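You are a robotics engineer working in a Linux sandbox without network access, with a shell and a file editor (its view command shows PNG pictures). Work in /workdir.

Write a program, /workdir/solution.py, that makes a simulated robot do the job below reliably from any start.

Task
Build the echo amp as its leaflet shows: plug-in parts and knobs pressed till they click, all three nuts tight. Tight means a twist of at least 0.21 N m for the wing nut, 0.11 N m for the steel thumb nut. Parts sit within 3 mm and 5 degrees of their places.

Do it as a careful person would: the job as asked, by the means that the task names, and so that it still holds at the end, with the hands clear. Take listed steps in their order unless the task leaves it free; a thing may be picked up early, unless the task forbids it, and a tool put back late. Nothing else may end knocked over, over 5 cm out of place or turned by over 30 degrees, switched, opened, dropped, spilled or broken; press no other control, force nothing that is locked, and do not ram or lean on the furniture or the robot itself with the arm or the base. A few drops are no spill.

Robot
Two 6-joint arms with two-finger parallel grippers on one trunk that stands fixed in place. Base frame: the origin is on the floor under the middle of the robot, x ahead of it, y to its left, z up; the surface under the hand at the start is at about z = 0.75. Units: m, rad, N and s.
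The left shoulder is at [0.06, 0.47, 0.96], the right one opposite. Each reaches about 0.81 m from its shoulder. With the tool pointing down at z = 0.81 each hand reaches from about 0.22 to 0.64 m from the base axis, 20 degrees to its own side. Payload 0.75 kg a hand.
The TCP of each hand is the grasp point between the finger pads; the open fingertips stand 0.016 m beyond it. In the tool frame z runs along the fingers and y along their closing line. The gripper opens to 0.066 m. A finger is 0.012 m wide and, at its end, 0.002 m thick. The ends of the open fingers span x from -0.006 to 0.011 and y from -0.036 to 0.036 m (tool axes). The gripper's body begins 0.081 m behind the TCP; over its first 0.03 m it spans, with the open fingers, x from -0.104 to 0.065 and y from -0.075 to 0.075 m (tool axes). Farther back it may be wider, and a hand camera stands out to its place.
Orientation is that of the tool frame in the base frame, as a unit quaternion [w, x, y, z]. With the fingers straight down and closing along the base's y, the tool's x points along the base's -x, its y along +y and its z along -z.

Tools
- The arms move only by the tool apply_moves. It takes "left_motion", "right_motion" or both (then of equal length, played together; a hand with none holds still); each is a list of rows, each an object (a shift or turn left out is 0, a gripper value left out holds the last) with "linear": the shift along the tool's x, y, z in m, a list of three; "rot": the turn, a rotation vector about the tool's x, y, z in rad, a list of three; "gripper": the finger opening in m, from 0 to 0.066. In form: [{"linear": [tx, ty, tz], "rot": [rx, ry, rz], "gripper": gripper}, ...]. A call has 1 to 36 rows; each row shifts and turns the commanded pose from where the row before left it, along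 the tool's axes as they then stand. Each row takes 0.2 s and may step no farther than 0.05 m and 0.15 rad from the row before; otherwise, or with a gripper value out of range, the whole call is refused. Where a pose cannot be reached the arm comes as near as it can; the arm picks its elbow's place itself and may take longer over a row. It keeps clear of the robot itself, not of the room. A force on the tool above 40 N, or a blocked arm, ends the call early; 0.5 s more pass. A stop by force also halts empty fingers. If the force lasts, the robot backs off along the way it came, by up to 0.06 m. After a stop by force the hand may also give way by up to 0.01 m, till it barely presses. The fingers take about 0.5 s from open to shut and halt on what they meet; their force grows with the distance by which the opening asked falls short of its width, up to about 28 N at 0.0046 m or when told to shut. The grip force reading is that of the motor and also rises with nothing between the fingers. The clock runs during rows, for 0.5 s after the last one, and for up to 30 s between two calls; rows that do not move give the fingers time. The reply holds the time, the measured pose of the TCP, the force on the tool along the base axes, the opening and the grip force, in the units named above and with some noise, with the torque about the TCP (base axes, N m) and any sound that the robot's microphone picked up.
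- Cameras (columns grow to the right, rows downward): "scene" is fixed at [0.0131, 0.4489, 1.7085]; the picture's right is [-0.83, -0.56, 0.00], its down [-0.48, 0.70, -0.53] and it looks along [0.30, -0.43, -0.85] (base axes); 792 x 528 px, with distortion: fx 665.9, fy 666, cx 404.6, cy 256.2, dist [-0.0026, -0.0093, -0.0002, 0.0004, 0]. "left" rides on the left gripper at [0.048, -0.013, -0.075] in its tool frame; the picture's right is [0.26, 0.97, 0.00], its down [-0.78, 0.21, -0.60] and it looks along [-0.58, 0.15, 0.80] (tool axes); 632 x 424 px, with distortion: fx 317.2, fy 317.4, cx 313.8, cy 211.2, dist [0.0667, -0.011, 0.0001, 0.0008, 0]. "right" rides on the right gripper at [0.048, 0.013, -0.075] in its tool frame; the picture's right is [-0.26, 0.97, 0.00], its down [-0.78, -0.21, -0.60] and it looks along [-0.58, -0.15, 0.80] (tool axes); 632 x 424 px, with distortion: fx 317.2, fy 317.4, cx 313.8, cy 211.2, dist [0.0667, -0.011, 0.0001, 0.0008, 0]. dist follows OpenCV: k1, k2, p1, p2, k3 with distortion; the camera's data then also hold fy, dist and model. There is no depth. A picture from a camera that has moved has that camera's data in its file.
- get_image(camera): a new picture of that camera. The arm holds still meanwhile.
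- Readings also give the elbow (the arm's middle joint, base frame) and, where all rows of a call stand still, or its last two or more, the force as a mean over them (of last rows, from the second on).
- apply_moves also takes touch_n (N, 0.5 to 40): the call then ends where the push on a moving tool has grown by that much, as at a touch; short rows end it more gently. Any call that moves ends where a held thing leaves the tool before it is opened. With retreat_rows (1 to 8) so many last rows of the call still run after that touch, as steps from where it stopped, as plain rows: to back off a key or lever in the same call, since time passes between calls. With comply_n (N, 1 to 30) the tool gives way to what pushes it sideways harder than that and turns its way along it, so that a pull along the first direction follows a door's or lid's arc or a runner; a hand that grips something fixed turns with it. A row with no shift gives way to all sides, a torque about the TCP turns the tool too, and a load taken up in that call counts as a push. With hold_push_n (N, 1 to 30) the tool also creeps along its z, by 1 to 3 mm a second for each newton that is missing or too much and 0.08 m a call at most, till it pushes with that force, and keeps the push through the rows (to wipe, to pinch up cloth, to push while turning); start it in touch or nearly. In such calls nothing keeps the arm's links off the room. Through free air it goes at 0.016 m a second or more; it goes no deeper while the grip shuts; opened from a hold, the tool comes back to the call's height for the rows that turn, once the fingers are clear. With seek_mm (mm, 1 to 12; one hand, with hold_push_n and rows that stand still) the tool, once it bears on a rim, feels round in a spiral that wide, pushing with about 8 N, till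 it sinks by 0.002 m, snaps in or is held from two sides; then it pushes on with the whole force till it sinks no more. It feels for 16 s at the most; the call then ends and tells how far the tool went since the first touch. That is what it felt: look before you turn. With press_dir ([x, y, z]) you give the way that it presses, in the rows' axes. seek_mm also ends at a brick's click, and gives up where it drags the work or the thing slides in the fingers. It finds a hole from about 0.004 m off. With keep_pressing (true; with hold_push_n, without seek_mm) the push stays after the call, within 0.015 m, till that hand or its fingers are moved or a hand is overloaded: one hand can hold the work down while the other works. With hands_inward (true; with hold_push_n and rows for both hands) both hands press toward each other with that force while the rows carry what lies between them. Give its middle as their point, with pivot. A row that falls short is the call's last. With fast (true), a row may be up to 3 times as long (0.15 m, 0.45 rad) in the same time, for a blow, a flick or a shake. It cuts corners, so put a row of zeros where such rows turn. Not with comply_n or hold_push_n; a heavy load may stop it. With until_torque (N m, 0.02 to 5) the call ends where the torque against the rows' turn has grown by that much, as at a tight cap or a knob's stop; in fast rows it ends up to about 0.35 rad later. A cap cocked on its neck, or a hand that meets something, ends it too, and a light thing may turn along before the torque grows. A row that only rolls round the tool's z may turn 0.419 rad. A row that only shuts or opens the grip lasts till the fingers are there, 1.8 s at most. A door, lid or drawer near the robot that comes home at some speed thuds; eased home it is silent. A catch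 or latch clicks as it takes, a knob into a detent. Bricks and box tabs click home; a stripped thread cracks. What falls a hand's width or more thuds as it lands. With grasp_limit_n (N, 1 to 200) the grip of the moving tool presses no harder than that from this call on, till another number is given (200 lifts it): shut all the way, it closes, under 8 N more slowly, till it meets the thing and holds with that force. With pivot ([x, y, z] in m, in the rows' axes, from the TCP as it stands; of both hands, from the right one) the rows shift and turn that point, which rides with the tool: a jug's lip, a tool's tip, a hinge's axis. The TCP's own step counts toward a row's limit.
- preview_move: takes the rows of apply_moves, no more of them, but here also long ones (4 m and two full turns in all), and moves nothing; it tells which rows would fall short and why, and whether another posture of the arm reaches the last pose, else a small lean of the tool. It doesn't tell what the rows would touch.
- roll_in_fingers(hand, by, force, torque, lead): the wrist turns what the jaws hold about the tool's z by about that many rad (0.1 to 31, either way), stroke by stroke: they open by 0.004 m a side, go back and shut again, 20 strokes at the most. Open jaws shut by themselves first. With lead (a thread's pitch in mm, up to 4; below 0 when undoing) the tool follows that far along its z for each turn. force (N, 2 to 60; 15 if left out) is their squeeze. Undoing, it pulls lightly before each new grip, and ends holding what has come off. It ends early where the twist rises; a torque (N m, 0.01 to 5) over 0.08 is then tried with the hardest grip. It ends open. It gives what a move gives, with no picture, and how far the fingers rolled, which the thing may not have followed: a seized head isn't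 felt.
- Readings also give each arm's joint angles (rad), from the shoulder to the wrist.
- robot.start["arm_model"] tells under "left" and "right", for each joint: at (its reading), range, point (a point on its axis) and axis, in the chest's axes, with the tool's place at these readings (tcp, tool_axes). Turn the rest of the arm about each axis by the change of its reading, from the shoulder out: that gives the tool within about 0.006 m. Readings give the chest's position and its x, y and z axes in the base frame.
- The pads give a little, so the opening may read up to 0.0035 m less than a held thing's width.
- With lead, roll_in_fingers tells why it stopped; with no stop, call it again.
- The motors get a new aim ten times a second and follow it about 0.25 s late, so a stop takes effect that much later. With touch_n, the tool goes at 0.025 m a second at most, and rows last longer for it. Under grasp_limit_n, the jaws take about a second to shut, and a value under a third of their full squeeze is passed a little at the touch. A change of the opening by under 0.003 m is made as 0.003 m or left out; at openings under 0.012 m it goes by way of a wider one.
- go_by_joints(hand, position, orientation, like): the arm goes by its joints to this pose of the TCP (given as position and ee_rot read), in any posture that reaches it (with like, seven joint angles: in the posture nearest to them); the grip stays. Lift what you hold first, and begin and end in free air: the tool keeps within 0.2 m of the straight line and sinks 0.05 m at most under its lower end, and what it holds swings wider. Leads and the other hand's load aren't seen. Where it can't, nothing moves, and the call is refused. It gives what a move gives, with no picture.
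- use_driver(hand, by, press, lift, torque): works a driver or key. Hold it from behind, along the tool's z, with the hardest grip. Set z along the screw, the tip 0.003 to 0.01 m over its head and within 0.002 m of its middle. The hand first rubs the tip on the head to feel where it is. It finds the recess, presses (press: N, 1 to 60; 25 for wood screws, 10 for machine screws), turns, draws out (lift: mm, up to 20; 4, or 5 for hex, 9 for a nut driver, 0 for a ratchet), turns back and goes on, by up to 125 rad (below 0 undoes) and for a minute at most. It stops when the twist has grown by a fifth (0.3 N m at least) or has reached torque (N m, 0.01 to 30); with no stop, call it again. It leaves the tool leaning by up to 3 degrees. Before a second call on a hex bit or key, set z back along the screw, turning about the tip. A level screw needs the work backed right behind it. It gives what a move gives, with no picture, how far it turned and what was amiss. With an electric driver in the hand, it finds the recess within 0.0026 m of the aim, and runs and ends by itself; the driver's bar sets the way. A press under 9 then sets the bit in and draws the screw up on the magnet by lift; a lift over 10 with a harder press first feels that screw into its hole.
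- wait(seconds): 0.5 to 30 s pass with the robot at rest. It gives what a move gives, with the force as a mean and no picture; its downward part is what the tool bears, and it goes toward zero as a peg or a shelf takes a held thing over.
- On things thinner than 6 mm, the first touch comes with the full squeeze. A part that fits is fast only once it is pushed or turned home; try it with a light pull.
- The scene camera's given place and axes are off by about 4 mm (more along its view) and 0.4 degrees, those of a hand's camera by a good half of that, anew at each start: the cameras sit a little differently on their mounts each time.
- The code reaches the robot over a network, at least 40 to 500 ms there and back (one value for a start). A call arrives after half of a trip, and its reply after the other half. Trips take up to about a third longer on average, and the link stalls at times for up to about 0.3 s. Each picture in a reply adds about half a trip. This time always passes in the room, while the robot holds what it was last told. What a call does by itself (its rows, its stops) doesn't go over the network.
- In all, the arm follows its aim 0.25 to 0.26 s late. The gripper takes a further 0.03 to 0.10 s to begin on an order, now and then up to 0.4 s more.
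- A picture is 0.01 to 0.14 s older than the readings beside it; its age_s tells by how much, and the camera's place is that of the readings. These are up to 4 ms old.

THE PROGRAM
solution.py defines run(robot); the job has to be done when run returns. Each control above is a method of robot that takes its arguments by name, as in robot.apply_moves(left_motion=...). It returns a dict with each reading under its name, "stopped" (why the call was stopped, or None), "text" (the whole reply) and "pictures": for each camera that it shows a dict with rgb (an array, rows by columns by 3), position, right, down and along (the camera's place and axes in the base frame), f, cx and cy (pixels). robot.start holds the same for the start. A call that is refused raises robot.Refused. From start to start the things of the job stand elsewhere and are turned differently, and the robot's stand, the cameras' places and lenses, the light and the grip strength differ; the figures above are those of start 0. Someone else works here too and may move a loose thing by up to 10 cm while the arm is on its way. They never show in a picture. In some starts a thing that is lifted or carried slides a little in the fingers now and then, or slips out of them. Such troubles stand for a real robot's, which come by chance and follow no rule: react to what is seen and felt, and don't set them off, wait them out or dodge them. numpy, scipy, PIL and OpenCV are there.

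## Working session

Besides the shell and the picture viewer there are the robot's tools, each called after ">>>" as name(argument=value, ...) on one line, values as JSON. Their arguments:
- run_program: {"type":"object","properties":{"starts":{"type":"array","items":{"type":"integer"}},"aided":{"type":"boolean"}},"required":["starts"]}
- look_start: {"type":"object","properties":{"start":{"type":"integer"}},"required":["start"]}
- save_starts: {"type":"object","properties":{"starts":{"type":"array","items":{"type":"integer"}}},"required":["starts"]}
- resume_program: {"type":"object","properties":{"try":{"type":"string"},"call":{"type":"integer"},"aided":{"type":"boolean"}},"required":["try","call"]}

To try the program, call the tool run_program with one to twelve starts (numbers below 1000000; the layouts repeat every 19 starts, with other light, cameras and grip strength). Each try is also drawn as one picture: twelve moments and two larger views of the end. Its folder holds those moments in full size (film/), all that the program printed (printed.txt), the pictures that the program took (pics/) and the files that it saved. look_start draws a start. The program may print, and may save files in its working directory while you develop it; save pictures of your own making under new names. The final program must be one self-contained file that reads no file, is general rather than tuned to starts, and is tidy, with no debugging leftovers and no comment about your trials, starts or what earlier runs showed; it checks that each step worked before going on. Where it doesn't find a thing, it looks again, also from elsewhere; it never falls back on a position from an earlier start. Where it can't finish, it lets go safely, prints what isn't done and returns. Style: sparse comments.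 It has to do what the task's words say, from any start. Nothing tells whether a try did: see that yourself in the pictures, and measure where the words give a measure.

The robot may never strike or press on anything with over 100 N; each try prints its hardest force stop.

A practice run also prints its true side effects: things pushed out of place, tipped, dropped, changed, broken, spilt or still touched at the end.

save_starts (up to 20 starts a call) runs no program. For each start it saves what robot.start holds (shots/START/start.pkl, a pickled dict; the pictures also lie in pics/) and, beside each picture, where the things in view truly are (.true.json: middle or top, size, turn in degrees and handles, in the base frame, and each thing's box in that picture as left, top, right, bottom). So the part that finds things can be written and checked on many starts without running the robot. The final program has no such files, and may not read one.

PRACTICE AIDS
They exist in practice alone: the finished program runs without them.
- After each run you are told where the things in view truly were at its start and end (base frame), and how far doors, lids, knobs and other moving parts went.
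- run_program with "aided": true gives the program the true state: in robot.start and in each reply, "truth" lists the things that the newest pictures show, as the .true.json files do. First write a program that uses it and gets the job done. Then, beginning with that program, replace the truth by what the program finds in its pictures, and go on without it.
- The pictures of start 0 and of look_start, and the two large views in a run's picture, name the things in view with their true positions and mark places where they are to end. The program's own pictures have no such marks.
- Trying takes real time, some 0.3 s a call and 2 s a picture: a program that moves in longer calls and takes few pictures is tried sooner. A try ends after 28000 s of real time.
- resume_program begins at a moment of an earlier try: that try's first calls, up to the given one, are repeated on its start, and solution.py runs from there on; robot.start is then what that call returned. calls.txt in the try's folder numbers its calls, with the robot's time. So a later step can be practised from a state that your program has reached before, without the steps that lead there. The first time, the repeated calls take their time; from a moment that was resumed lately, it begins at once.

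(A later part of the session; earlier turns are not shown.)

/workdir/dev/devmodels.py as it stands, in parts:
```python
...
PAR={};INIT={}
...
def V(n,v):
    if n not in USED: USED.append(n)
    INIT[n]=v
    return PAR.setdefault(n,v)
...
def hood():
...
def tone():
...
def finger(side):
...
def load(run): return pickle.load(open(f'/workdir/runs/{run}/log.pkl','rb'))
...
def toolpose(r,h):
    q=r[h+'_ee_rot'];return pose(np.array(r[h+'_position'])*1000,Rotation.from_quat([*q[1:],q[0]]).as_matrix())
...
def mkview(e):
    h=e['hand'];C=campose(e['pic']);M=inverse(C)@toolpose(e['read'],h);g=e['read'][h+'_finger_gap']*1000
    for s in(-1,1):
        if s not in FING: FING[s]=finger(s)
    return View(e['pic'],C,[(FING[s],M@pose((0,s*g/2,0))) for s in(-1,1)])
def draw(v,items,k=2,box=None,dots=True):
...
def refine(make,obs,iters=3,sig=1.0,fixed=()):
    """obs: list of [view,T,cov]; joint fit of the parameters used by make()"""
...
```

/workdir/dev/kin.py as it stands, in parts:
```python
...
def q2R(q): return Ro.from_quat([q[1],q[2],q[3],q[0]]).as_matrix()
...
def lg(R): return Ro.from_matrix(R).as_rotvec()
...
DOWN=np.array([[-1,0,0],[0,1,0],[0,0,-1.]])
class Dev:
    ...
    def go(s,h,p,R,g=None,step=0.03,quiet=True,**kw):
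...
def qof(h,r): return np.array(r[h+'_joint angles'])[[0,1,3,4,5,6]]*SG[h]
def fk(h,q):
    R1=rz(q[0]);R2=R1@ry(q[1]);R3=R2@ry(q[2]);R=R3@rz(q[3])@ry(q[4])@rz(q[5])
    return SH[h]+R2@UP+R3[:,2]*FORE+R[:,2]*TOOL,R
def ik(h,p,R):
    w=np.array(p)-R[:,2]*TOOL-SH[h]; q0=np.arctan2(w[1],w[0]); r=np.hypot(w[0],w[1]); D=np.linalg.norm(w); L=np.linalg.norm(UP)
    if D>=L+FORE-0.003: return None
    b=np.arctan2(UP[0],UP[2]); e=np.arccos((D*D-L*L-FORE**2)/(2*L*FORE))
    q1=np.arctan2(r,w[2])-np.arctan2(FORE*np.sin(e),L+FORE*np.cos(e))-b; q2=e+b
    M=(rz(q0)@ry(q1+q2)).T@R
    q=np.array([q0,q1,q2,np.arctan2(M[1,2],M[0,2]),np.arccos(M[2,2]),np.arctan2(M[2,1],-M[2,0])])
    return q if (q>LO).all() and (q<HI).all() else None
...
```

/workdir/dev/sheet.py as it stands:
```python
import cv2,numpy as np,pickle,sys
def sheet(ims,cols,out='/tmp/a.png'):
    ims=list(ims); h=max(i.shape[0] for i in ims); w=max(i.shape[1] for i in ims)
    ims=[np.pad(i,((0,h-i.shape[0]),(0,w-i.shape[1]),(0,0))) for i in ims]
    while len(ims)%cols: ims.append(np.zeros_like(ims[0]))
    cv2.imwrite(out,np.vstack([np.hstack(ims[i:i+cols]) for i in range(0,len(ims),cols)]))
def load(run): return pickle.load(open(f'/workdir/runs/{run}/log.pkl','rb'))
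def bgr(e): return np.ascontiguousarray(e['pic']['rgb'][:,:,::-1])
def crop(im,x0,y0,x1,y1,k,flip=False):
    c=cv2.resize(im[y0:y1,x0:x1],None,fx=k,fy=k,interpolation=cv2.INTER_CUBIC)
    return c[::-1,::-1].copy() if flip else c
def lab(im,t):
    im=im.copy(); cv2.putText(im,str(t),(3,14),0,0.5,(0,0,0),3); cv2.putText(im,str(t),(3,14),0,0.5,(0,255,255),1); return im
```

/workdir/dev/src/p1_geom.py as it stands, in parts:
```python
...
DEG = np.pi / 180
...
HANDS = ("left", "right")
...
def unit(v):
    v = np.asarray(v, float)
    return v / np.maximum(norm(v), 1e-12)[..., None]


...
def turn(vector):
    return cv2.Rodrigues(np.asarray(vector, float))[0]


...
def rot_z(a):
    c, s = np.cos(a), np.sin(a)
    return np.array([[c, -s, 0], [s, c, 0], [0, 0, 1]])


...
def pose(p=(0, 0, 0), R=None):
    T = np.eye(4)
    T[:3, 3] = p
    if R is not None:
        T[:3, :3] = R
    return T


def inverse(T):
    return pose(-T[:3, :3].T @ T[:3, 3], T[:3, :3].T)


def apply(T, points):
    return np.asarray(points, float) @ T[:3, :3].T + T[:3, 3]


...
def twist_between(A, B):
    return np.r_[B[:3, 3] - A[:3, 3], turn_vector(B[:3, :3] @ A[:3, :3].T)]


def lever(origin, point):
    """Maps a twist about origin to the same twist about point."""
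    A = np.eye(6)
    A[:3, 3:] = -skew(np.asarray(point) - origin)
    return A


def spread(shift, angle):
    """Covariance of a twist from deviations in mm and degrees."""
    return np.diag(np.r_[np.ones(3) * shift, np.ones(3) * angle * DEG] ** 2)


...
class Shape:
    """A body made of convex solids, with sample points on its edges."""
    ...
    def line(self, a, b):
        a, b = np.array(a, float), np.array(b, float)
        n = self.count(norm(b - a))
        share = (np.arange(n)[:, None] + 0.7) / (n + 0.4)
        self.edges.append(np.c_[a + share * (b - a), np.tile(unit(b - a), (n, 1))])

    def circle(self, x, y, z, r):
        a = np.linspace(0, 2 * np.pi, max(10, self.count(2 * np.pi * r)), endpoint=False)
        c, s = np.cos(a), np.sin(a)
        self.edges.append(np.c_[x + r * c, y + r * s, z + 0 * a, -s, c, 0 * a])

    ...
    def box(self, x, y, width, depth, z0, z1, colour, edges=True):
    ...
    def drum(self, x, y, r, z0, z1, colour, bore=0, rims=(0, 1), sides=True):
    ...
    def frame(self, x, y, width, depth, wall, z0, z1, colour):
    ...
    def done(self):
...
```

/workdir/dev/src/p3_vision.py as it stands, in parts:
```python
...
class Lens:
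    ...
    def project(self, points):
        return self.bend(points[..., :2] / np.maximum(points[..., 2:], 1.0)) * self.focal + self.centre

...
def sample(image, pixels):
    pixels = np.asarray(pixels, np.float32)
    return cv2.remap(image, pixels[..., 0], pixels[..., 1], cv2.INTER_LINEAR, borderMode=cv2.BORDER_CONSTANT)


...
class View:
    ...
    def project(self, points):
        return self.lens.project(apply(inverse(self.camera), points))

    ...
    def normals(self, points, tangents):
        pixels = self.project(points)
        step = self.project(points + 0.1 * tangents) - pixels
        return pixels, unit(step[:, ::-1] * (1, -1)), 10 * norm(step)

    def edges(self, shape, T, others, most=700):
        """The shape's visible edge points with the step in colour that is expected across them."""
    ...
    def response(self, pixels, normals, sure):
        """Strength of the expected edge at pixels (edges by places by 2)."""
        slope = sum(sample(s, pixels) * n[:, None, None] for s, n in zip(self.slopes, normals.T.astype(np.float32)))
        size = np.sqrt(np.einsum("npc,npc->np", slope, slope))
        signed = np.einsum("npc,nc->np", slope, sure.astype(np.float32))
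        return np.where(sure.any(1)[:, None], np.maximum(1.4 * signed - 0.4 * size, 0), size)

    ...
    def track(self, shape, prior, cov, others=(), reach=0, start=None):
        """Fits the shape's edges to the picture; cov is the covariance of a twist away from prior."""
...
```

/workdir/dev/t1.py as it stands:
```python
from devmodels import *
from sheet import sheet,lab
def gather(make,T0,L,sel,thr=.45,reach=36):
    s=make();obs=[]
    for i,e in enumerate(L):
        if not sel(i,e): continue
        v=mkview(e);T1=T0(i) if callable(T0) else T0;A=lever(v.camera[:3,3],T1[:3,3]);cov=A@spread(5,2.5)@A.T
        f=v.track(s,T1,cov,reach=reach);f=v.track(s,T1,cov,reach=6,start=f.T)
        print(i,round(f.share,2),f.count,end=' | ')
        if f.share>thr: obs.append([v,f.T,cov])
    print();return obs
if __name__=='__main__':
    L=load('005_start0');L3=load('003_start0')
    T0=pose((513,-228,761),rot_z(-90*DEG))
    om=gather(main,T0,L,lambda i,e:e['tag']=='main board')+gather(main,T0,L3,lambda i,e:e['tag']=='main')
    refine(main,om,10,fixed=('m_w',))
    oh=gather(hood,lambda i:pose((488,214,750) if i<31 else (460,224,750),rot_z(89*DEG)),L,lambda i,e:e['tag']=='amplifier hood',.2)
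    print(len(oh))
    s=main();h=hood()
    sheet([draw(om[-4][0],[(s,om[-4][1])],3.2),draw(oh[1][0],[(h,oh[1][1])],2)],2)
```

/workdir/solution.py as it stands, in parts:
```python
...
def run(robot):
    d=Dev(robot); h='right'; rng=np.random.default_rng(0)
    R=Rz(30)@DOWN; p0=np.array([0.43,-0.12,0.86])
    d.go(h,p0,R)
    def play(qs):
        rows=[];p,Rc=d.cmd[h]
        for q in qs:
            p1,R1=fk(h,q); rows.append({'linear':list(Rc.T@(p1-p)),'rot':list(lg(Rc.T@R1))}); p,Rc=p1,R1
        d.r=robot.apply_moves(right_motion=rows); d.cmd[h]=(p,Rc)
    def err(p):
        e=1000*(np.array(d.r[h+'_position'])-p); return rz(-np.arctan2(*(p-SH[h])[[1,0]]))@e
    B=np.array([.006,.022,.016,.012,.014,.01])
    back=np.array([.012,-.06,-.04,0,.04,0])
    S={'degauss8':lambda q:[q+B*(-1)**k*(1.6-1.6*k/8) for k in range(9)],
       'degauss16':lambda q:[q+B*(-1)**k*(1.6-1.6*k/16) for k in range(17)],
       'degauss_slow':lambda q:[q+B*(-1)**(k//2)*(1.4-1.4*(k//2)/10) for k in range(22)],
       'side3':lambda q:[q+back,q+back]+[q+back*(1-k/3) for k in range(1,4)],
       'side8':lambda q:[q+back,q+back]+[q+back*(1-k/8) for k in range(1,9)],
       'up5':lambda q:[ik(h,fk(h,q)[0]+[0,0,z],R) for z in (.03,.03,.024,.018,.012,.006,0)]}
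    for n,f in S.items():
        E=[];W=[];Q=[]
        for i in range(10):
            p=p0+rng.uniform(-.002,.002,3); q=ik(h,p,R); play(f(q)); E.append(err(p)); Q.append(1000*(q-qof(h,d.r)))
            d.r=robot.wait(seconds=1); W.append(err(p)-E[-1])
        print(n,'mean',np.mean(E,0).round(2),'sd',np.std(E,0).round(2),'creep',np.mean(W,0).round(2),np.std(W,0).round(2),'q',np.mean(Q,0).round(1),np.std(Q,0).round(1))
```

View /tmp/a.png

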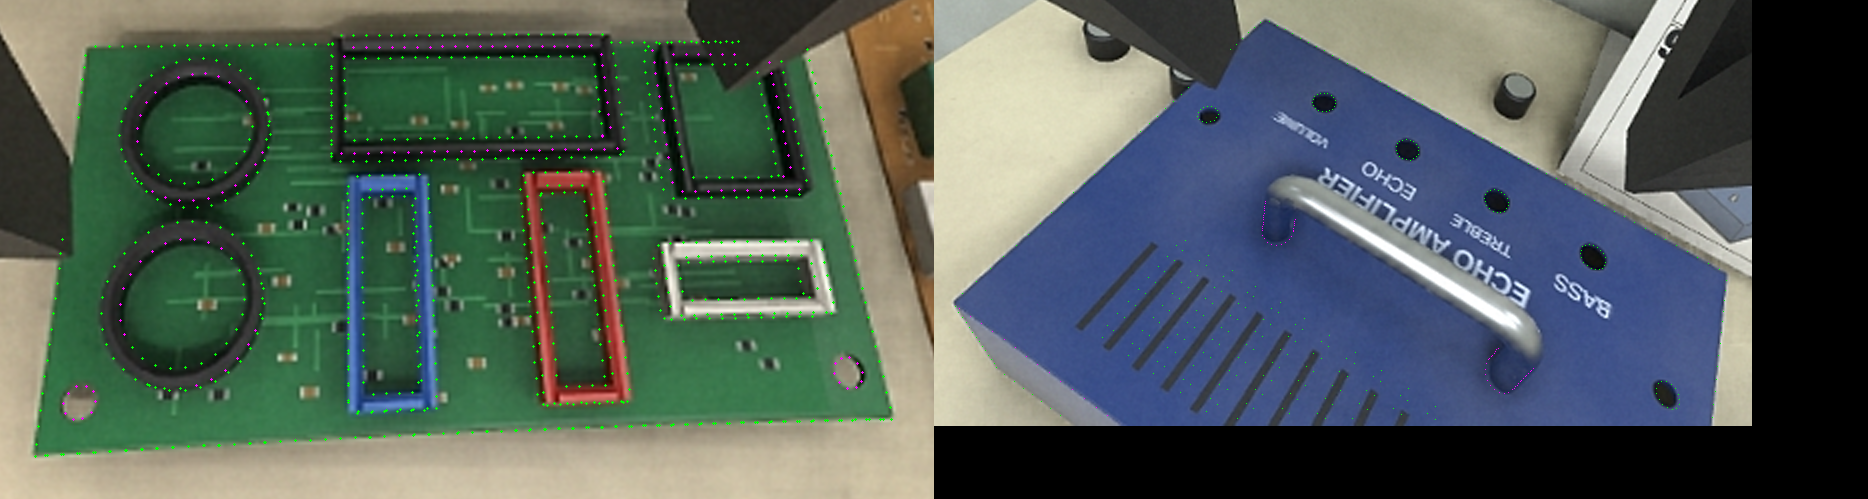

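>>> run_program(starts=[0])

```text
start 0: the program crashed; ended at 2 s after 2 calls; force stops 0; side effects: none; picture: runs/007_start0/film.png
truly, at the start (base frame, m): amplifier chassis middle [0.466, -0.03, 0.786], turned -88.0 degrees; ring transformer middle [0.346, 0.15, 0.763], turned -51.0 degrees; clamp disc middle [0.307, -0.032, 0.754], turned -39.0 degrees; main board middle [0.513, -0.228, 0.764], turned -90.0 degrees; tone board middle [0.512, -0.314, 0.772], turned 0.0 degrees; amplifier hood middle [0.488, 0.214, 0.795], turned 89.0 degrees; wing nut middle [0.394, 0.392, 0.757], turned -120.0 degrees; capacitor middle [0.454, -0.504, 0.758], turned 93.0 degrees; capacitor middle [0.373, -0.202, 0.758], turned 28.0 degrees; heat sink middle [0.578, -0.266, 0.757], turned -21.0 degrees; relay middle [0.313, -0.348, 0.758], turned 6.0 degrees; blue player module middle [0.311, -0.207, 0.769], turned -108.0 degrees; red radio module middle [0.297, -0.25, 0.769], turned -108.0 degrees; flat fuse middle [0.597, -0.384, 0.753], turned 28.0 degrees; steel thumb nut middle [0.325, -0.513, 0.755], turned -107.0 degrees; steel thumb nut middle [0.387, -0.346, 0.755], turned -18.0 degrees
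truly, at the end (base frame, m): amplifier chassis middle [0.466, -0.03, 0.786], turned -88.0 degrees; ring transformer middle [0.346, 0.15, 0.763], turned -51.0 degrees; clamp disc middle [0.307, -0.032, 0.754], turned -39.0 degrees; main board middle [0.513, -0.228, 0.764], turned -90.0 degrees; tone board middle [0.512, -0.314, 0.772], turned 0.0 degrees; amplifier hood middle [0.488, 0.214, 0.795], turned 89.0 degrees; wing nut middle [0.394, 0.392, 0.757], turned -120.0 degrees; capacitor middle [0.454, -0.504, 0.758], turned 93.0 degrees; capacitor middle [0.373, -0.202, 0.758], turned 28.0 degrees; heat sink middle [0.578, -0.266, 0.757], turned -21.0 degrees; relay middle [0.313, -0.348, 0.758], turned 6.0 degrees; blue player module middle [0.311, -0.207, 0.769], turned -108.0 degrees; red radio module middle [0.297, -0.25, 0.769], turned -108.0 degrees; steel thumb nut middle [0.325, -0.513, 0.755], turned -107.0 degrees; steel thumb nut middle [0.387, -0.346, 0.755], turned -18.0 degrees; amplifier knob middle [0.514, 0.354, 0.758], turned -56.0 degrees
Traceback (most recent call last):
  File "solution.py", line 25, in run
    p=p0+rng.uniform(-.002,.002,3); q=ik(h,p,R); play(f(q)); E.append(err(p)); Q.append(1000*(q-qof(h,d.r)))
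                                                 ~~~~^^^^^^
  File "solution.py", line 11, in play
    d.r=robot.apply_moves(right_motion=rows); d.cmd[h]=(p,Rc)
        ~~~~~~~~~~~~~~~~~^^^^^^^^^^^^^^^^^^^
Refused: row 2 steps farther than a row can; nothing moved
```

```bash
cd /workdir; sed -i 's/B=np.array(\[.006,.022,.016,.012,.014,.01\])/B=np.array([.005,.018,-.014,.01,.012,.008])/; s/back=np.array(\[.012,-.06,-.04,0,.04,0\])/back=np.array([.012,-.05,-.03,0,.04,0])/' solution.py
```

```text
(no output)
```

>>> run_program(starts=[0])

```text
start 0: the program ran to its end; ended at 282 s after 121 calls; force stops 0; side effects: none; picture: runs/008_start0/film.png
truly, at the start (base frame, m): amplifier chassis middle [0.466, -0.03, 0.786], turned -88.0 degrees; ring transformer middle [0.346, 0.15, 0.763], turned -51.0 degrees; clamp disc middle [0.307, -0.032, 0.754], turned -39.0 degrees; main board middle [0.513, -0.228, 0.764], turned -90.0 degrees; tone board middle [0.512, -0.314, 0.772], turned 0.0 degrees; amplifier hood middle [0.488, 0.214, 0.795], turned 89.0 degrees; wing nut middle [0.394, 0.392, 0.757], turned -120.0 degrees; capacitor middle [0.454, -0.504, 0.758], turned 93.0 degrees; capacitor middle [0.373, -0.202, 0.758], turned 28.0 degrees; heat sink middle [0.578, -0.266, 0.757], turned -21.0 degrees; relay middle [0.313, -0.348, 0.758], turned 6.0 degrees; blue player module middle [0.311, -0.207, 0.769], turned -108.0 degrees; red radio module middle [0.297, -0.25, 0.769], turned -108.0 degrees; flat fuse middle [0.597, -0.384, 0.753], turned 28.0 degrees; steel thumb nut middle [0.325, -0.513, 0.755], turned -107.0 degrees; steel thumb nut middle [0.387, -0.346, 0.755], turned -18.0 degrees
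truly, at the end (base frame, m): amplifier chassis middle [0.466, -0.03, 0.786], turned -88.0 degrees; ring transformer middle [0.346, 0.15, 0.763], turned -51.0 degrees; clamp disc middle [0.307, -0.032, 0.754], turned -39.0 degrees; main board middle [0.513, -0.228, 0.764], turned -90.0 degrees; tone board middle [0.512, -0.314, 0.772], turned 0.0 degrees; amplifier hood middle [0.488, 0.214, 0.795], turned 89.0 degrees; wing nut middle [0.394, 0.392, 0.757], turned -120.0 degrees; capacitor middle [0.454, -0.504, 0.758], turned 93.0 degrees; capacitor middle [0.373, -0.202, 0.758], turned 28.0 degrees; heat sink middle [0.578, -0.266, 0.757], turned -21.0 degrees; relay middle [0.313, -0.348, 0.758], turned 6.0 degrees; blue player module middle [0.311, -0.207, 0.769], turned -108.0 degrees; red radio module middle [0.297, -0.25, 0.769], turned -108.0 degrees; steel thumb nut middle [0.325, -0.513, 0.755], turned -107.0 degrees; steel thumb nut middle [0.387, -0.346, 0.755], turned -18.0 degrees; amplifier knob middle [0.514, 0.354, 0.758], turned -56.0 degrees
degauss8 mean [-1.16 -0.85 -4.68] sd [0.71 0.53 1.44] creep [ 0.09 -0.05  0.21] [0.16 0.07 0.14] q [  1.  -10.8   3.7   2.1  -6.1  -0.5] [1.3 2.4 2.7 0.8 2.7 3.5]
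degauss16 mean [-0.33 -0.75 -3.94] sd [0.86 0.5  1.32] creep [ 0.01 -0.01  0.13] [0.13 0.05 0.16] q [  0.6 -12.5   8.2   2.5  -8.4  -0.3] [1.4 2.  3.  1.2 2.6 3. ]
degauss_slow mean [-0.66 -1.05 -2.29] sd [0.76 0.38 0.85] creep [ 0.1  -0.01  0.16] [0.11 0.03 0.1 ] q [  0.9  -8.6   7.9   2.6 -10.7   0.8] [1.  2.7 3.9 0.5 2.7 2.2]
side3 mean [2.12 0.05 8.59] sd [0.67 0.89 0.68] creep [-0.44 -0.08 -0.91] [0.26 0.16 0.52] q [-1.2 12.5  8.4  2.6 -7.8 -0.2] [1.6 3.1 5.3 0.5 3.  2.3]
side8 mean [2.05 1.07 7.66] sd [0.48 0.63 1.18] creep [-0.45 -0.08 -0.82] [0.56 0.06 0.74] q [-3.4 10.2  8.9  3.5 -8.9 -4.5] [1.4 2.6 2.6 1.  2.7 3. ]
up5 mean [2.39 0.55 7.79] sd [0.64 0.67 0.9 ] creep [-0.38 -0.02 -0.84] [0.16 0.06 0.45] q [ -3.6   6.3  16.3   5.  -15.6  -7.8] [1.4 2.9 4.2 0.  2.3 1.1]
```

```bash
cd /workdir/dev
cat >> devmodels.py <<'EOF'
def cap():
    s=Shape(1.2);s.drum(0,0,V('k_r',8),0,26,NAVY);s.drum(0,0,V('k_tr',7),26,26.02,SILVER,rims=(1,),sides=False);return s.done()
def relay():
    s=Shape(1.2);s.box(0,0,V('r_w',15.5),V('r_d',19),0,V('r_h',17),ORANGE);return s.done()
def tnut():
    s=Shape(1.2);s.drum(0,0,V('n_r',7),0,V('n_h',10),STEEL,bore=V('n_b',2.8));return s.done()
def disc():
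    s=Shape(1.5);s.drum(0,0,V('d_r',23),0,V('d_t',1.5),STEEL,rims=(1,),sides=False);s.drum(0,0,V('d_hr',7.5),V('d_t',1.5),V('d_h',9),STEEL,bore=V('d_b',3.2));return s.done()
def wing():
    s=Shape(1.2);s.drum(0,0,V('w_r',6.5),0,V('w_h',9),STEEL,bore=V('w_b',3.2))
    for i in(-1,1): s.box(i*V('w_x',11),0,V('w_l',10),V('w_t',2.4),V('w_z0',3),V('w_z1',13),STEEL)
    return s.done()
def knob():
    s=Shape(1.2);s.drum(0,0,V('o_r',9.5),0,V('o_h1',14),BLACK);s.drum(0,0,8.6,14,15.9,BLACK,rims=(),sides=False);s.drum(0,0,V('o_tr',7.3),15.9,16,SILVER,rims=(1,),sides=False);return s.done()
def ring():
    s=Shape(2.0);r=V('g_r',28);b=V('g_b',9.5)
    s.drum(0,0,r,V('g_z0',7),V('g_z1',19),YELLOW,bore=0)
    s.drum(0,0,r-.3,3,V('g_z0',7),COPPER,rims=());s.drum(0,0,r-.3,V('g_z1',19),23,COPPER,rims=())
    s.drum(0,0,r-3,0,26,COPPER,rims=(),sides=False)
    return s.done()
def module(c=RED,chip=SILVER):
    s=Shape(1.2);s.box(0,0,7,26,0,V('u_f',8),BLACK);s.box(0,0,V('u_t',1.6),V('u_w',24),V('u_f',8),31,c);s.box(0,0,V('u_ct',5),V('u_cw',12),V('u_c0',15),V('u_c1',26),chip);return s.done()
def rack():
    s=Shape(3);s.box(0,0,V('a_w',44),V('a_l',140),0,V('a_h',4),SLATE)
    for i in(-1,0,1): s.frame(0,i*45,V('a_fw',36),V('a_fl',16),V('a_ft',3),V('a_h',4),V('a_fh',8),SLATE)
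    return s.done()
EOF
cat > t4.py <<'EOF'
from t1 import *
L=load('005_start0');L3=load('003_start0')
PAR.update(h_vy=46,m_t=1.6,m_h=6.4)
oh=gather(hood,lambda i:pose((460,224,750),rot_z(89*DEG)),L,lambda i,e:e['tag']=='amplifier hood' and i>30,.2)
refine(hood,oh,8,fixed=('h_w',),sig=3)
Tt=pose((512,-314,750),rot_z(0))
ot=gather(tone,Tt,L,lambda i,e:e['tag']=='main board',.35)+gather(tone,Tt,L3,lambda i,e:i in(3,4),.35)
refine(tone,ot,10,fixed=('t_w','t_t'),sig=2)
ims=[draw(oh[3][0],[(hood(),oh[3][1])],1.5),draw(ot[-1][0],[(tone(),ot[-1][1])],2)]
# fingers
obs=[];es=[L[i] for i in range(8)]
for n in range(19):
    s=pickle.load(open(f'/workdir/shots/{n}/start.pkl','rb'))
    es+=[dict(hand=h,pic=s['pictures'][h],read=s) for h in HANDS]
def pair(g):
    def make():
        a=Shape(1.5)
        for sd in(-1,1):
            f=finger(sd);d=np.array([0,sd*g/2,0])
            for pl,dr,c,lo,hi in f.solids: a.solids.append((np.c_[pl[:,:3],pl[:,3]+pl[:,:3]@d],dr,c,lo+d,hi+d))
            a.edges.append(f.edges+np.r_[d,0,0,0])
        return a.done()
    return make
for e in es[:2]+es[8:]:
    v=mkview(e);v.own=[];T=toolpose(e['read'],e['hand']);A=lever(v.camera[:3,3],T[:3,3]);cov=A@spread(2,.25)@A.T
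    f=v.track(pair(66)(),T,cov,reach=14);obs.append([v,f.T,cov,[],T]);print(round(f.share,2),end=' ')
refine(pair(66),obs,10,sig=2)
E=np.array([twist_between(np.eye(4),inverse(o[4])@o[1]) for o in obs]);E[:,3:]/=DEG;print(E.mean(0).round(2),E.std(0).round(2))
ims+=[draw(obs[k][0],[(pair(66)(),obs[k][1])],2,(120,80,520,330)) for k in(0,3)]
sheet(ims,2)
EOF
python3 t4.py | cut -c1-900| grep -v '^n '
```

```text
31 0.66 229 | 32 0.59 248 | 33 0.5 308 | 34 0.67 197 | 35 0.55 318 | 36 0.57 262 | 37 0.57 281 | 38 0.6 226 | 39 0.58 160 | 
h_h=53.39? h_d=137.24 h_kx=37.96 h_ky=-45.98 h_kr=4.70 h_sx=87.92 h_sy=-16.05 h_sr=3.55 h_gx=41.81 h_gy=6.28 h_gr=4.60 h_gh=76.08? h_vx=9.85 h_vy=45.71? h_vw=2.57 h_vd=31.86?
56 0.72 238 | 57 0.79 93 | 58 0.7 288 | 59 0.6 267 | 60 0.69 271 | 61 0.67 152 | 62 0.82 66 | 63 0.71 423 | 64 0.68 309 | 65 0.72 279 | 
3 0.72 363 | 4 0.7 395 | 
t_d=25.91 t_hx=71.10 t_hy=5.95 t_hr=2.29 t_kx=38.13 t_ky=-0.13 t_pw=13.60 t_pd=13.50 t_ph=11.38 t_sr=2.96 t_sh=44.95 t_cx=-0.10 t_cy=9.41 t_cw=13.86 t_cd=4.89 t_ch=7.58
0.37 0.31 0.26 0.31 0.34 0.35 0.19 0.28 0.32 0.33 0.29 0.33 0.36 0.29 0.32 0.22 0.35 0.34 0.22 0.29 0.25 0.29 0.28 0.28 0.34 0.29 0.26 0.33 0.24 0.28 0.25 0.32 0.28 0.29 0.37 0.32 0.25 0.22 0.19 0.33 n 39 share,rms [0.306 0.498] max step 0.38
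f_x0=-3.40? f_x1=6.31? f_t=-0.38 f_x2=-16.67? f_x3=20.14? f_in=2.21 f_out=16.65?
[ 1.99  0.12 -0.14 -0.38 -0.26  0.25] [1.39 1.33 2.37 0.59 0.27 0.41]
```

View /tmp/a.png

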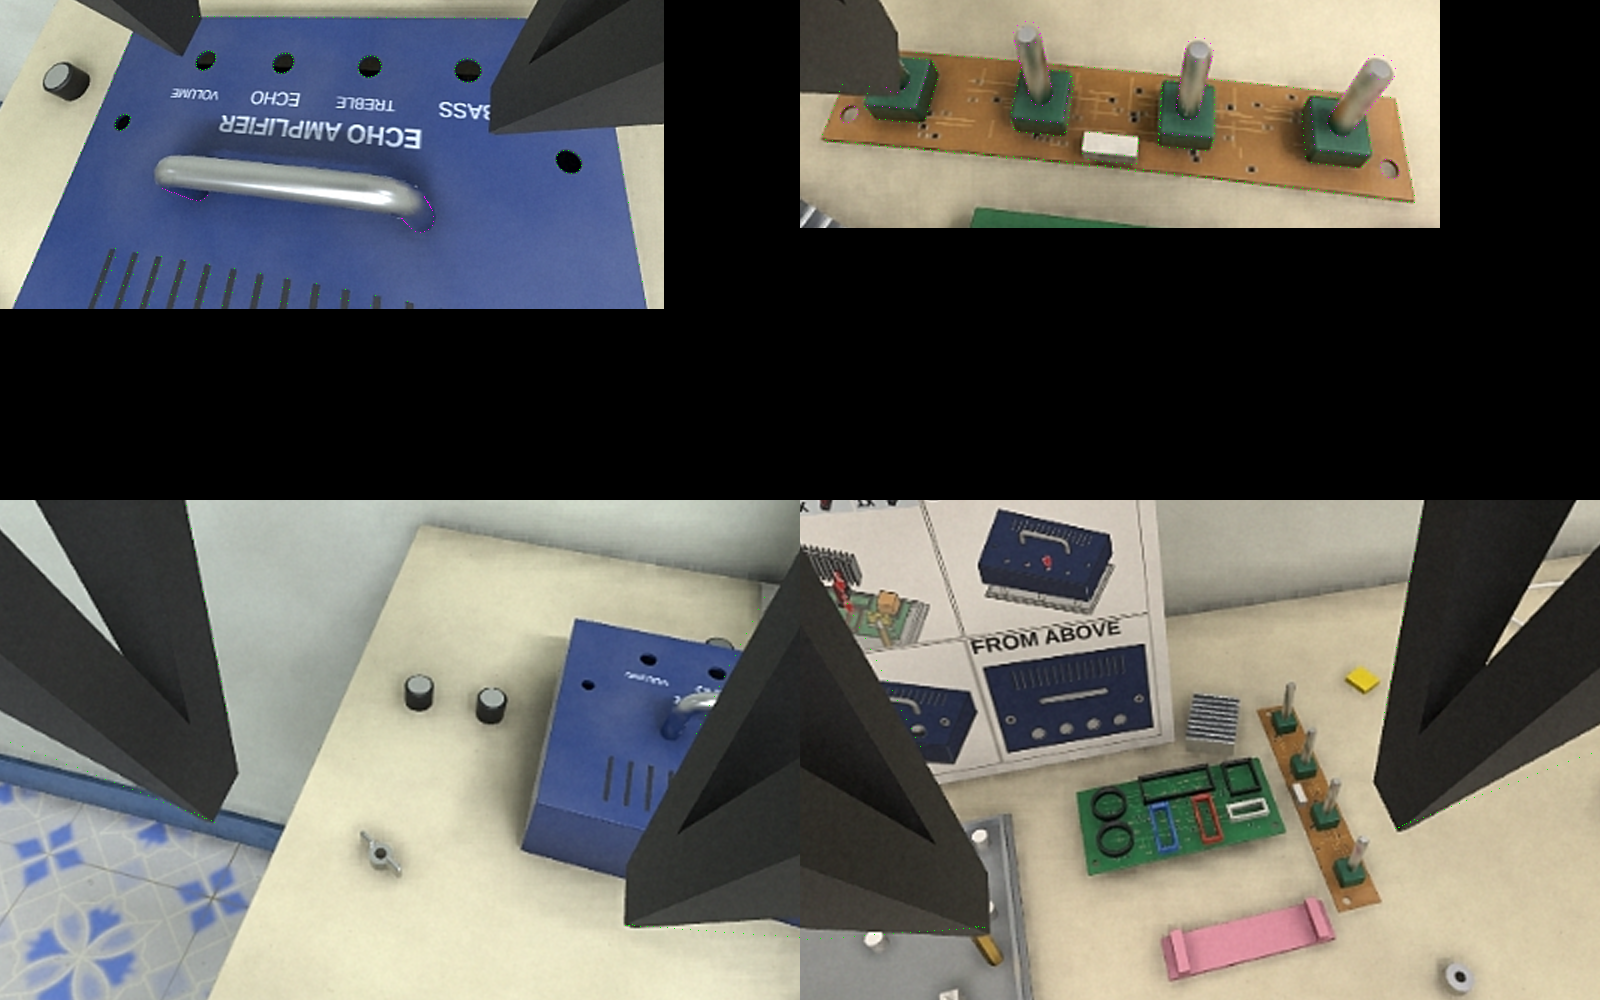

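```bash
cd /workdir/dev; cat > t5.py <<'EOF'
from t1 import *
from scipy.optimize import least_squares
np.set_printoptions(precision=2,suppress=True,linewidth=170)
L=load('005_start0');es=[(0,L[i]) for i in range(6)]
for n in range(1,19):
    s=pickle.load(open(f'/workdir/shots/{n}/start.pkl','rb'))
    es+=[(n,dict(hand=h,pic=s['pictures'][h],read=s)) for h in HANDS]
def lines(x,sd,g):
    A=np.array([x[0],x[1],x[2]]);A2=np.array([x[3],x[4],-15]);B=np.array([x[5],x[6],x[7]]);B2=np.array([x[8],x[9],-15]);C=np.array([x[10],x[11],x[12]])
    m=lambda p:p*[1,sd,1]+[0,sd*g/2,0]
    return [(m(A),m(A2)),(m(B),m(B2)),(m(B),m(C))]
x=np.array([6,.5,16,16,13,-2,0,16,-14,1,6,0,16.])
keys=sorted({(n,e['hand']) for n,e in es});D=[]
for n,e in es:
    v=mkview(e);T=toolpose(e['read'],e['hand']);M=inverse(T)@v.camera;g=e['read'][e['hand']+'_finger_gap']*1000
    D.append([v,M,g,keys.index((n,e['hand']))])
mt=np.zeros((len(keys),6))
def cam(d,mt): return d[1]@pose(mt[d[3],:3],turn(mt[d[3],3:]*DEG))
for it,rad in enumerate((16,10,5,3,2,2)):
    pts=[]
    for d in D:
        v=d[0];v.camera=cam(d,mt);o=[]
        for sd in(-1,1):
            for k,(a,b) in enumerate(lines(x,sd,d[2])):
                if k==2 and it<2: continue
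                u=np.linspace(.15,.85,5) if k==2 else np.linspace(.08,.9,12)
                P=a+u[:,None]*(b-a);px,nr,_=v.normals(P,np.tile(unit(b-a),(len(u),1)))
                c=v.project(np.array([[1,sd*(d[2]/2+3),0.]]));nr=nr*np.sign(((px-c)*nr).sum(1))[:,None]
                off=np.arange(-rad,rad+.1,.25);r=v.response(px[:,None]+off[:,None]*nr[:,None],nr,np.tile(unit([1,1,1]),(len(u),1)))
                ins=sample(v.image,px[:,None]+(off[:,None]-2.5)*nr[:,None]).max(2)<100
                r=r*ins;j=r.argmax(1);ok=r.max(1)>25
                o.append((sd,k,v.lens.rays((px+off[j][:,None]*nr)[ok].reshape(-1,2))))
        pts.append(o)
    def f(y):
        x=y[:13];m=y[13:].reshape(-1,6);r=[]
        for d,o in zip(D,pts):
            Ci=inverse(cam(d,m));ls={sd:lines(x,sd,d[2]) for sd in(-1,1)}
            for sd,k,rays in o:
                a,b=apply(Ci,ls[sd][k]);r.append(rays@unit(np.cross(a,b))*317/.4)
        return np.r_[np.concatenate(r),(m/[1.7,1.7,1.7,.2,.2,.2]).ravel(),(x[[2,7,12,1,6,11]]-[16,16,16,.5,0,0])/[.01,.5,.3,1,.3,.3],x[10]-x[0]]
    s=least_squares(f,np.r_[x,mt.ravel()],loss='soft_l1',max_nfev=6);x=s.x[:13];mt=s.x[13:].reshape(-1,6)
    print(np.median(np.abs(s.fun))*.4,x)
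print(mt.mean(0),mt.std(0));print(mt[:2])
ims=[]
for d in (D[1],D[4],D[10],D[21]):
    v=d[0];v.camera=cam(d,mt);im=cv2.resize(v.image.astype(np.uint8)[:,:,::-1],None,fx=2,fy=2).copy()
    for sd in(-1,1):
        for a,b in lines(x,sd,d[2]):
            for p in v.project(a+np.linspace(0,1,12)[:,None]*(b-a)): cv2.circle(im,tuple((p*2+.5).round().astype(int)),1,(0,0,255),-1)
    ims.append(im[180:560,260:1000])
sheet(ims,2)
EOF
time python3 t5.py
```

```text
0.8208136249325174 [  8.71   0.85  15.69  15.55  13.04  -2.1    0.43  16.02 -13.28   3.24   6.02   0.    16.  ]
0.4896580161832785 [  8.56   0.99  15.97  15.17  13.1   -2.02   0.19  15.97 -13.15   3.05   6.02   0.    16.  ]
0.464333933115816 [  8.47   1.06  15.99  15.14  13.18  -1.84   0.09  15.94 -13.     3.03   6.02  -0.08  16.  ]
0.30274019567643107 [  8.36   1.36  15.97  15.04  13.43  -1.45  -0.12  15.73 -12.64   2.9    6.03  -0.07  15.89]
0.1919813431594003 [  8.15   2.3   16.17  14.63  15.05  -1.29  -0.15  15.47 -12.51   2.97   6.12  -0.09  15.65]
0.20952370415427343 [  8.18   2.31  16.16  14.64  15.06  -1.29  -0.14  15.47 -12.51   2.97   6.12  -0.09  15.65]
[-0.07  0.11  0.08 -0.04 -0.06  0.06] [0.76 0.8  1.47 0.29 0.43 0.23]
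[[ 1.27 -0.28 -2.29  0.52  0.04 -0.03]
 [-2.37  1.12 -3.07  0.09 -0.23 -0.04]]
real	0m36.699s
user	0m39.410s
sys	0m0.508s
```

View /tmp/a.png

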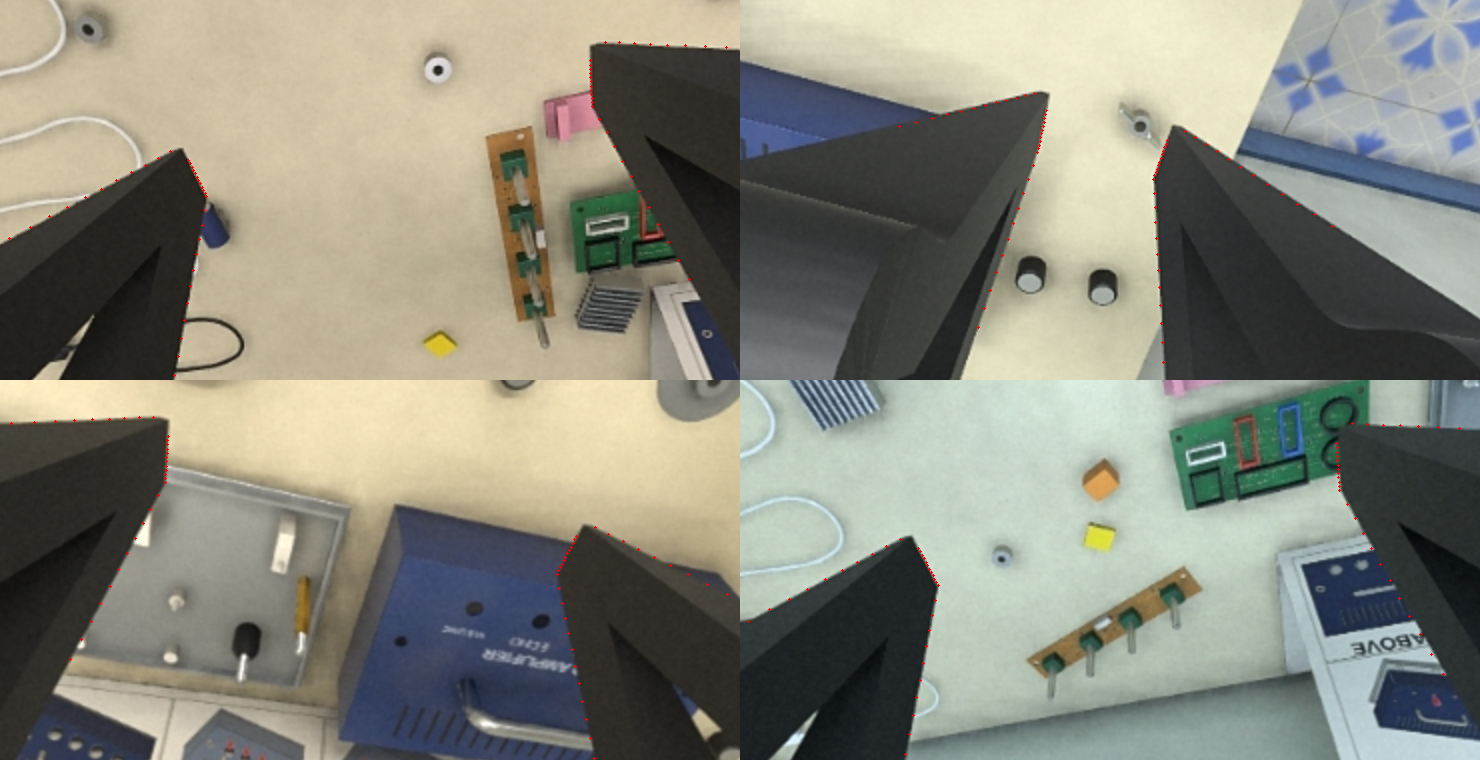

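```bash
cd /workdir
cat > solution.py <<'EOF'
import sys,json,pickle; sys.path.insert(0,'/workdir/dev')
from kin import *
def run(robot):
    d=Dev(robot); rng=np.random.default_rng(0); log=[]; t0=time.time()
    def play(h,qs):
        rows=[];p,Rc=d.cmd[h]
        for q in qs:
            p1,R1=fk(h,q); rows.append({'linear':list(Rc.T@(p1-p)),'rot':list(lg(Rc.T@R1))}); p,Rc=p1,R1
        d.r=robot.apply_moves(**{h+'_motion':rows}); d.cmd[h]=(p,Rc)
    for h,p0,R in (('right',[0.43,-0.12,0.88],Rz(30)@DOWN),('right',[0.38,-0.35,0.86],Rz(-40)@DOWN),('left',[0.42,0.07,0.9],Rz(-30)@Ry(-10)@DOWN)):
        d.go(h,p0,R); q0=ik(h,p0,R)
        for i in range(36):
            q=qof(h,d.r); r0=d.r
            e=np.array([0,-.010,.006,0.002,-.006,0])+rng.uniform(-1,1,6)*[.005,.02,.014,.012,.012,.012]
            play(h,[q+e]*10)
            log.append((h,tuple(p0),q+e,{k:v for k,v in r0.items() if k!='pictures'},{k:v for k,v in d.r.items() if k!='pictures'}))
        d.go(h,[0.3,-0.35 if h=='right' else .35,1.0],DOWN)
    print(time.time()-t0)
    pickle.dump(log,open('log.pkl','wb'))
EOF
cat > dev/t3.py <<'EOF'
from kin import *
import pickle,sys,cv2
def jac(h,q):
    p0,R0=fk(h,q);return np.array([np.r_[(fk(h,q+1e-6*e)[0]-p0),lg(fk(h,q+1e-6*e)[1]@R0.T)]/1e-6 for e in np.eye(6)]).T
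def qp(h,r):
    q=qof(h,r);p=np.array(r[h+'_position']);R=q2R(r[h+'_ee_rot']);p0,R0=fk(h,q);J=jac(h,q);W=np.diag([1/9e-10]*3+[1/36e-8]*3)
    return q+np.linalg.solve(J.T@W@J+np.eye(6)/9e-8,J.T@W@np.r_[p-p0,lg(R@R0.T)])
if __name__=='__main__':
  rows=[]
  for run in sys.argv[1:]:
    L=pickle.load(open(f'/workdir/runs/{run}/log.pkl','rb'))
    for k in range(3):
        l=L[36*k:36*k+36];h=l[0][0]
        q0=np.array([qp(h,x[3]) for x in l]);q1=np.array([qp(h,x[4]) for x in l]);qc=np.array([x[2] for x in l])
        tau=np.array([jac(h,q).T@np.r_[x[4][h+'_contact_force'],x[4][h+'_torque']] for q,x in zip(q1,l)])
        e0=1000*(qc-q0);e1=1000*(qc-q1);dq=1000*(q1-q0);row=[]
        for j in range(6):
            a=np.polyfit(e1[:,j],tau[:,j],1);res=(tau[:,j]-np.polyval(a,e1[:,j]))/a[0]
            print(f'j{j} kp {a[0]*1000:.0f} zero {-a[1]/a[0]:.1f} sd {res.std():.1f}',end=' | ')
            im=np.full((170,250,3),255,np.uint8);sx=4 if j else 16
            for v in range(-30,31,5): cv2.line(im,(125+v*sx,0),(125+v*sx,170),(220,220,220) if v else (0,0,0));cv2.line(im,(0,85-v*8),(250,85-v*8),(220,220,220) if v else (0,0,0))
            for x,y in zip(e0[:,j],dq[:,j]): cv2.circle(im,(int(125+x*sx),int(np.clip(85-y*8,2,167))),2,(0,0,255),-1)
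            row.append(im)
        print();rows.append(np.hstack(row))
  cv2.imwrite('/tmp/a.png',np.vstack(rows))
EOF
```

```text
(no output)
```

>>> run_program(starts=[0,22])

```text
start 0: the program ran to its end; ended at 300 s after 114 calls; force stops 0; side effects: none; picture: runs/009_start0/film.png
truly, at the start (base frame, m): amplifier chassis middle [0.466, -0.03, 0.786], turned -88.0 degrees; ring transformer middle [0.346, 0.15, 0.763], turned -51.0 degrees; clamp disc middle [0.307, -0.032, 0.754], turned -39.0 degrees; main board middle [0.513, -0.228, 0.764], turned -90.0 degrees; tone board middle [0.512, -0.314, 0.772], turned 0.0 degrees; amplifier hood middle [0.488, 0.214, 0.795], turned 89.0 degrees; wing nut middle [0.394, 0.392, 0.757], turned -120.0 degrees; capacitor middle [0.454, -0.504, 0.758], turned 93.0 degrees; capacitor middle [0.373, -0.202, 0.758], turned 28.0 degrees; heat sink middle [0.578, -0.266, 0.757], turned -21.0 degrees; relay middle [0.313, -0.348, 0.758], turned 6.0 degrees; blue player module middle [0.311, -0.207, 0.769], turned -108.0 degrees; red radio module middle [0.297, -0.25, 0.769], turned -108.0 degrees; flat fuse middle [0.597, -0.384, 0.753], turned 28.0 degrees; steel thumb nut middle [0.325, -0.513, 0.755], turned -107.0 degrees; steel thumb nut middle [0.387, -0.346, 0.755], turned -18.0 degrees
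truly, at the end (base frame, m): amplifier chassis middle [0.466, -0.03, 0.786], turned -88.0 degrees; ring transformer middle [0.346, 0.15, 0.763], turned -51.0 degrees; clamp disc middle [0.307, -0.032, 0.754], turned -39.0 degrees; main board middle [0.513, -0.228, 0.764], turned -90.0 degrees; tone board middle [0.512, -0.314, 0.772], turned 0.0 degrees; amplifier hood middle [0.464, 0.232, 0.795], turned 88.0 degrees; wing nut middle [0.394, 0.392, 0.757], turned -120.0 degrees; capacitor middle [0.454, -0.504, 0.758], turned 93.0 degrees; capacitor middle [0.373, -0.202, 0.758], turned 28.0 degrees; heat sink middle [0.578, -0.266, 0.757], turned -21.0 degrees; relay middle [0.313, -0.348, 0.758], turned 6.0 degrees; blue player module middle [0.311, -0.207, 0.769], turned -108.0 degrees; red radio module middle [0.297, -0.25, 0.769], turned -108.0 degrees; flat fuse middle [0.597, -0.384, 0.753], turned 28.0 degrees; steel thumb nut middle [0.325, -0.513, 0.755], turned -107.0 degrees; steel thumb nut middle [0.387, -0.346, 0.755], turned -18.0 degrees
89.72591996192932

start 22: the program ran to its end; ended at 314 s after 114 calls; force stops 0; side effects: none; picture: runs/009_start22/film.png
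truly, at the start (base frame, m): amplifier chassis middle [0.527, 0.0, 0.786], turned -90.0 degrees; ring transformer middle [0.377, 0.013, 0.763], turned -146.0 degrees; clamp disc middle [0.354, 0.256, 0.754], turned 36.0 degrees; main board middle [0.563, -0.178, 0.764], turned -90.0 degrees; tone board middle [0.418, -0.391, 0.772], turned 99.0 degrees; amplifier hood middle [0.524, 0.23, 0.795], turned -90.0 degrees; wing nut middle [0.44, 0.427, 0.757], turned -153.0 degrees; capacitor middle [0.388, -0.097, 0.758], turned -142.0 degrees; capacitor middle [0.475, -0.279, 0.758], turned -126.0 degrees; heat sink middle [0.51, -0.35, 0.757], turned 110.0 degrees; relay middle [0.572, -0.277, 0.758], turned 102.0 degrees; blue player module middle [0.395, -0.185, 0.769], turned -107.0 degrees; red radio module middle [0.382, -0.228, 0.769], turned -107.0 degrees; flat fuse middle [0.681, -0.226, 0.753], turned 171.0 degrees; steel thumb nut middle [0.638, -0.433, 0.755], turned 168.0 degrees; steel thumb nut middle [0.637, -0.254, 0.755], turned 65.0 degrees
truly, at the end (base frame, m): amplifier chassis middle [0.527, 0.0, 0.786], turned -90.0 degrees; ring transformer middle [0.377, 0.013, 0.763], turned -146.0 degrees; clamp disc middle [0.354, 0.256, 0.754], turned 36.0 degrees; main board middle [0.563, -0.178, 0.764], turned -90.0 degrees; tone board middle [0.418, -0.391, 0.772], turned 99.0 degrees; amplifier hood middle [0.524, 0.23, 0.795], turned -90.0 degrees; wing nut middle [0.44, 0.427, 0.757], turned -153.0 degrees; capacitor middle [0.388, -0.097, 0.758], turned -142.0 degrees; capacitor middle [0.475, -0.279, 0.758], turned -126.0 degrees; heat sink middle [0.51, -0.35, 0.757], turned 110.0 degrees; relay middle [0.572, -0.277, 0.758], turned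 102.0 degrees; blue player module middle [0.395, -0.185, 0.769], turned -107.0 degrees; red radio module middle [0.382, -0.228, 0.769], turned -107.0 degrees; flat fuse middle [0.681, -0.226, 0.753], turned 171.0 degrees; steel thumb nut middle [0.638, -0.433, 0.755], turned 168.0 degrees; steel thumb nut middle [0.637, -0.254, 0.755], turned 65.0 degrees
92.78727293014526
```

```bash
cd /workdir/dev; python3 t3.py $(ls ../runs | tail -2)
```

```text
j0 kp -54 zero 0.4 sd 4.7 | j1 kp -73 zero -7.5 sd 13.3 | j2 kp -17 zero -42.3 sd 133.2 | j3 kp -10 zero 1.1 sd 11.9 | j4 kp -264 zero -4.8 sd 4.4 | j5 kp 1 zero 2.7 sd 31.0 | 
j0 kp -28 zero -2.1 sd 9.0 | j1 kp -67 zero -0.4 sd 8.7 | j2 kp -252 zero -2.6 sd 3.8 | j3 kp -1 zero -14.9 sd 153.7 | j4 kp -37 zero -26.0 sd 20.7 | j5 kp -3 zero -8.4 sd 17.6 | 
j0 kp -13 zero 1.3 sd 26.1 | j1 kp -86 zero -7.1 sd 8.9 | j2 kp -92 zero -4.3 sd 15.5 | j3 kp -14 zero 4.6 sd 8.1 | j4 kp -55 zero -16.3 sd 17.8 | j5 kp -3 zero 5.4 sd 15.0 | 
j0 kp -9 zero -6.3 sd 32.4 | j1 kp -71 zero -7.9 sd 15.6 | j2 kp -195 zero 4.8 sd 8.6 | j3 kp -27 zero 3.0 sd 4.4 | j4 kp 32 zero -0.1 sd 39.4 | j5 kp -2 zero -2.6 sd 14.9 | 
j0 kp -27 zero -2.1 sd 7.5 | j1 kp -65 zero -1.6 sd 10.1 | j2 kp -262 zero -0.0 sd 3.8 | j3 kp -22 zero -2.9 sd 4.6 | j4 kp -27 zero -34.5 sd 31.1 | j5 kp 2 zero 5.5 sd 21.9 | 
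j0 kp -10 zero -8.9 sd 27.9 | j1 kp -28 zero -8.7 sd 28.6 | j2 kp 4 zero 268.5 sd 494.8 | j3 kp -25 zero 3.3 sd 4.7 | j4 kp -168 zero -6.3 sd 6.8 | j5 kp 1 zero -4.5 sd 31.9 | 
```

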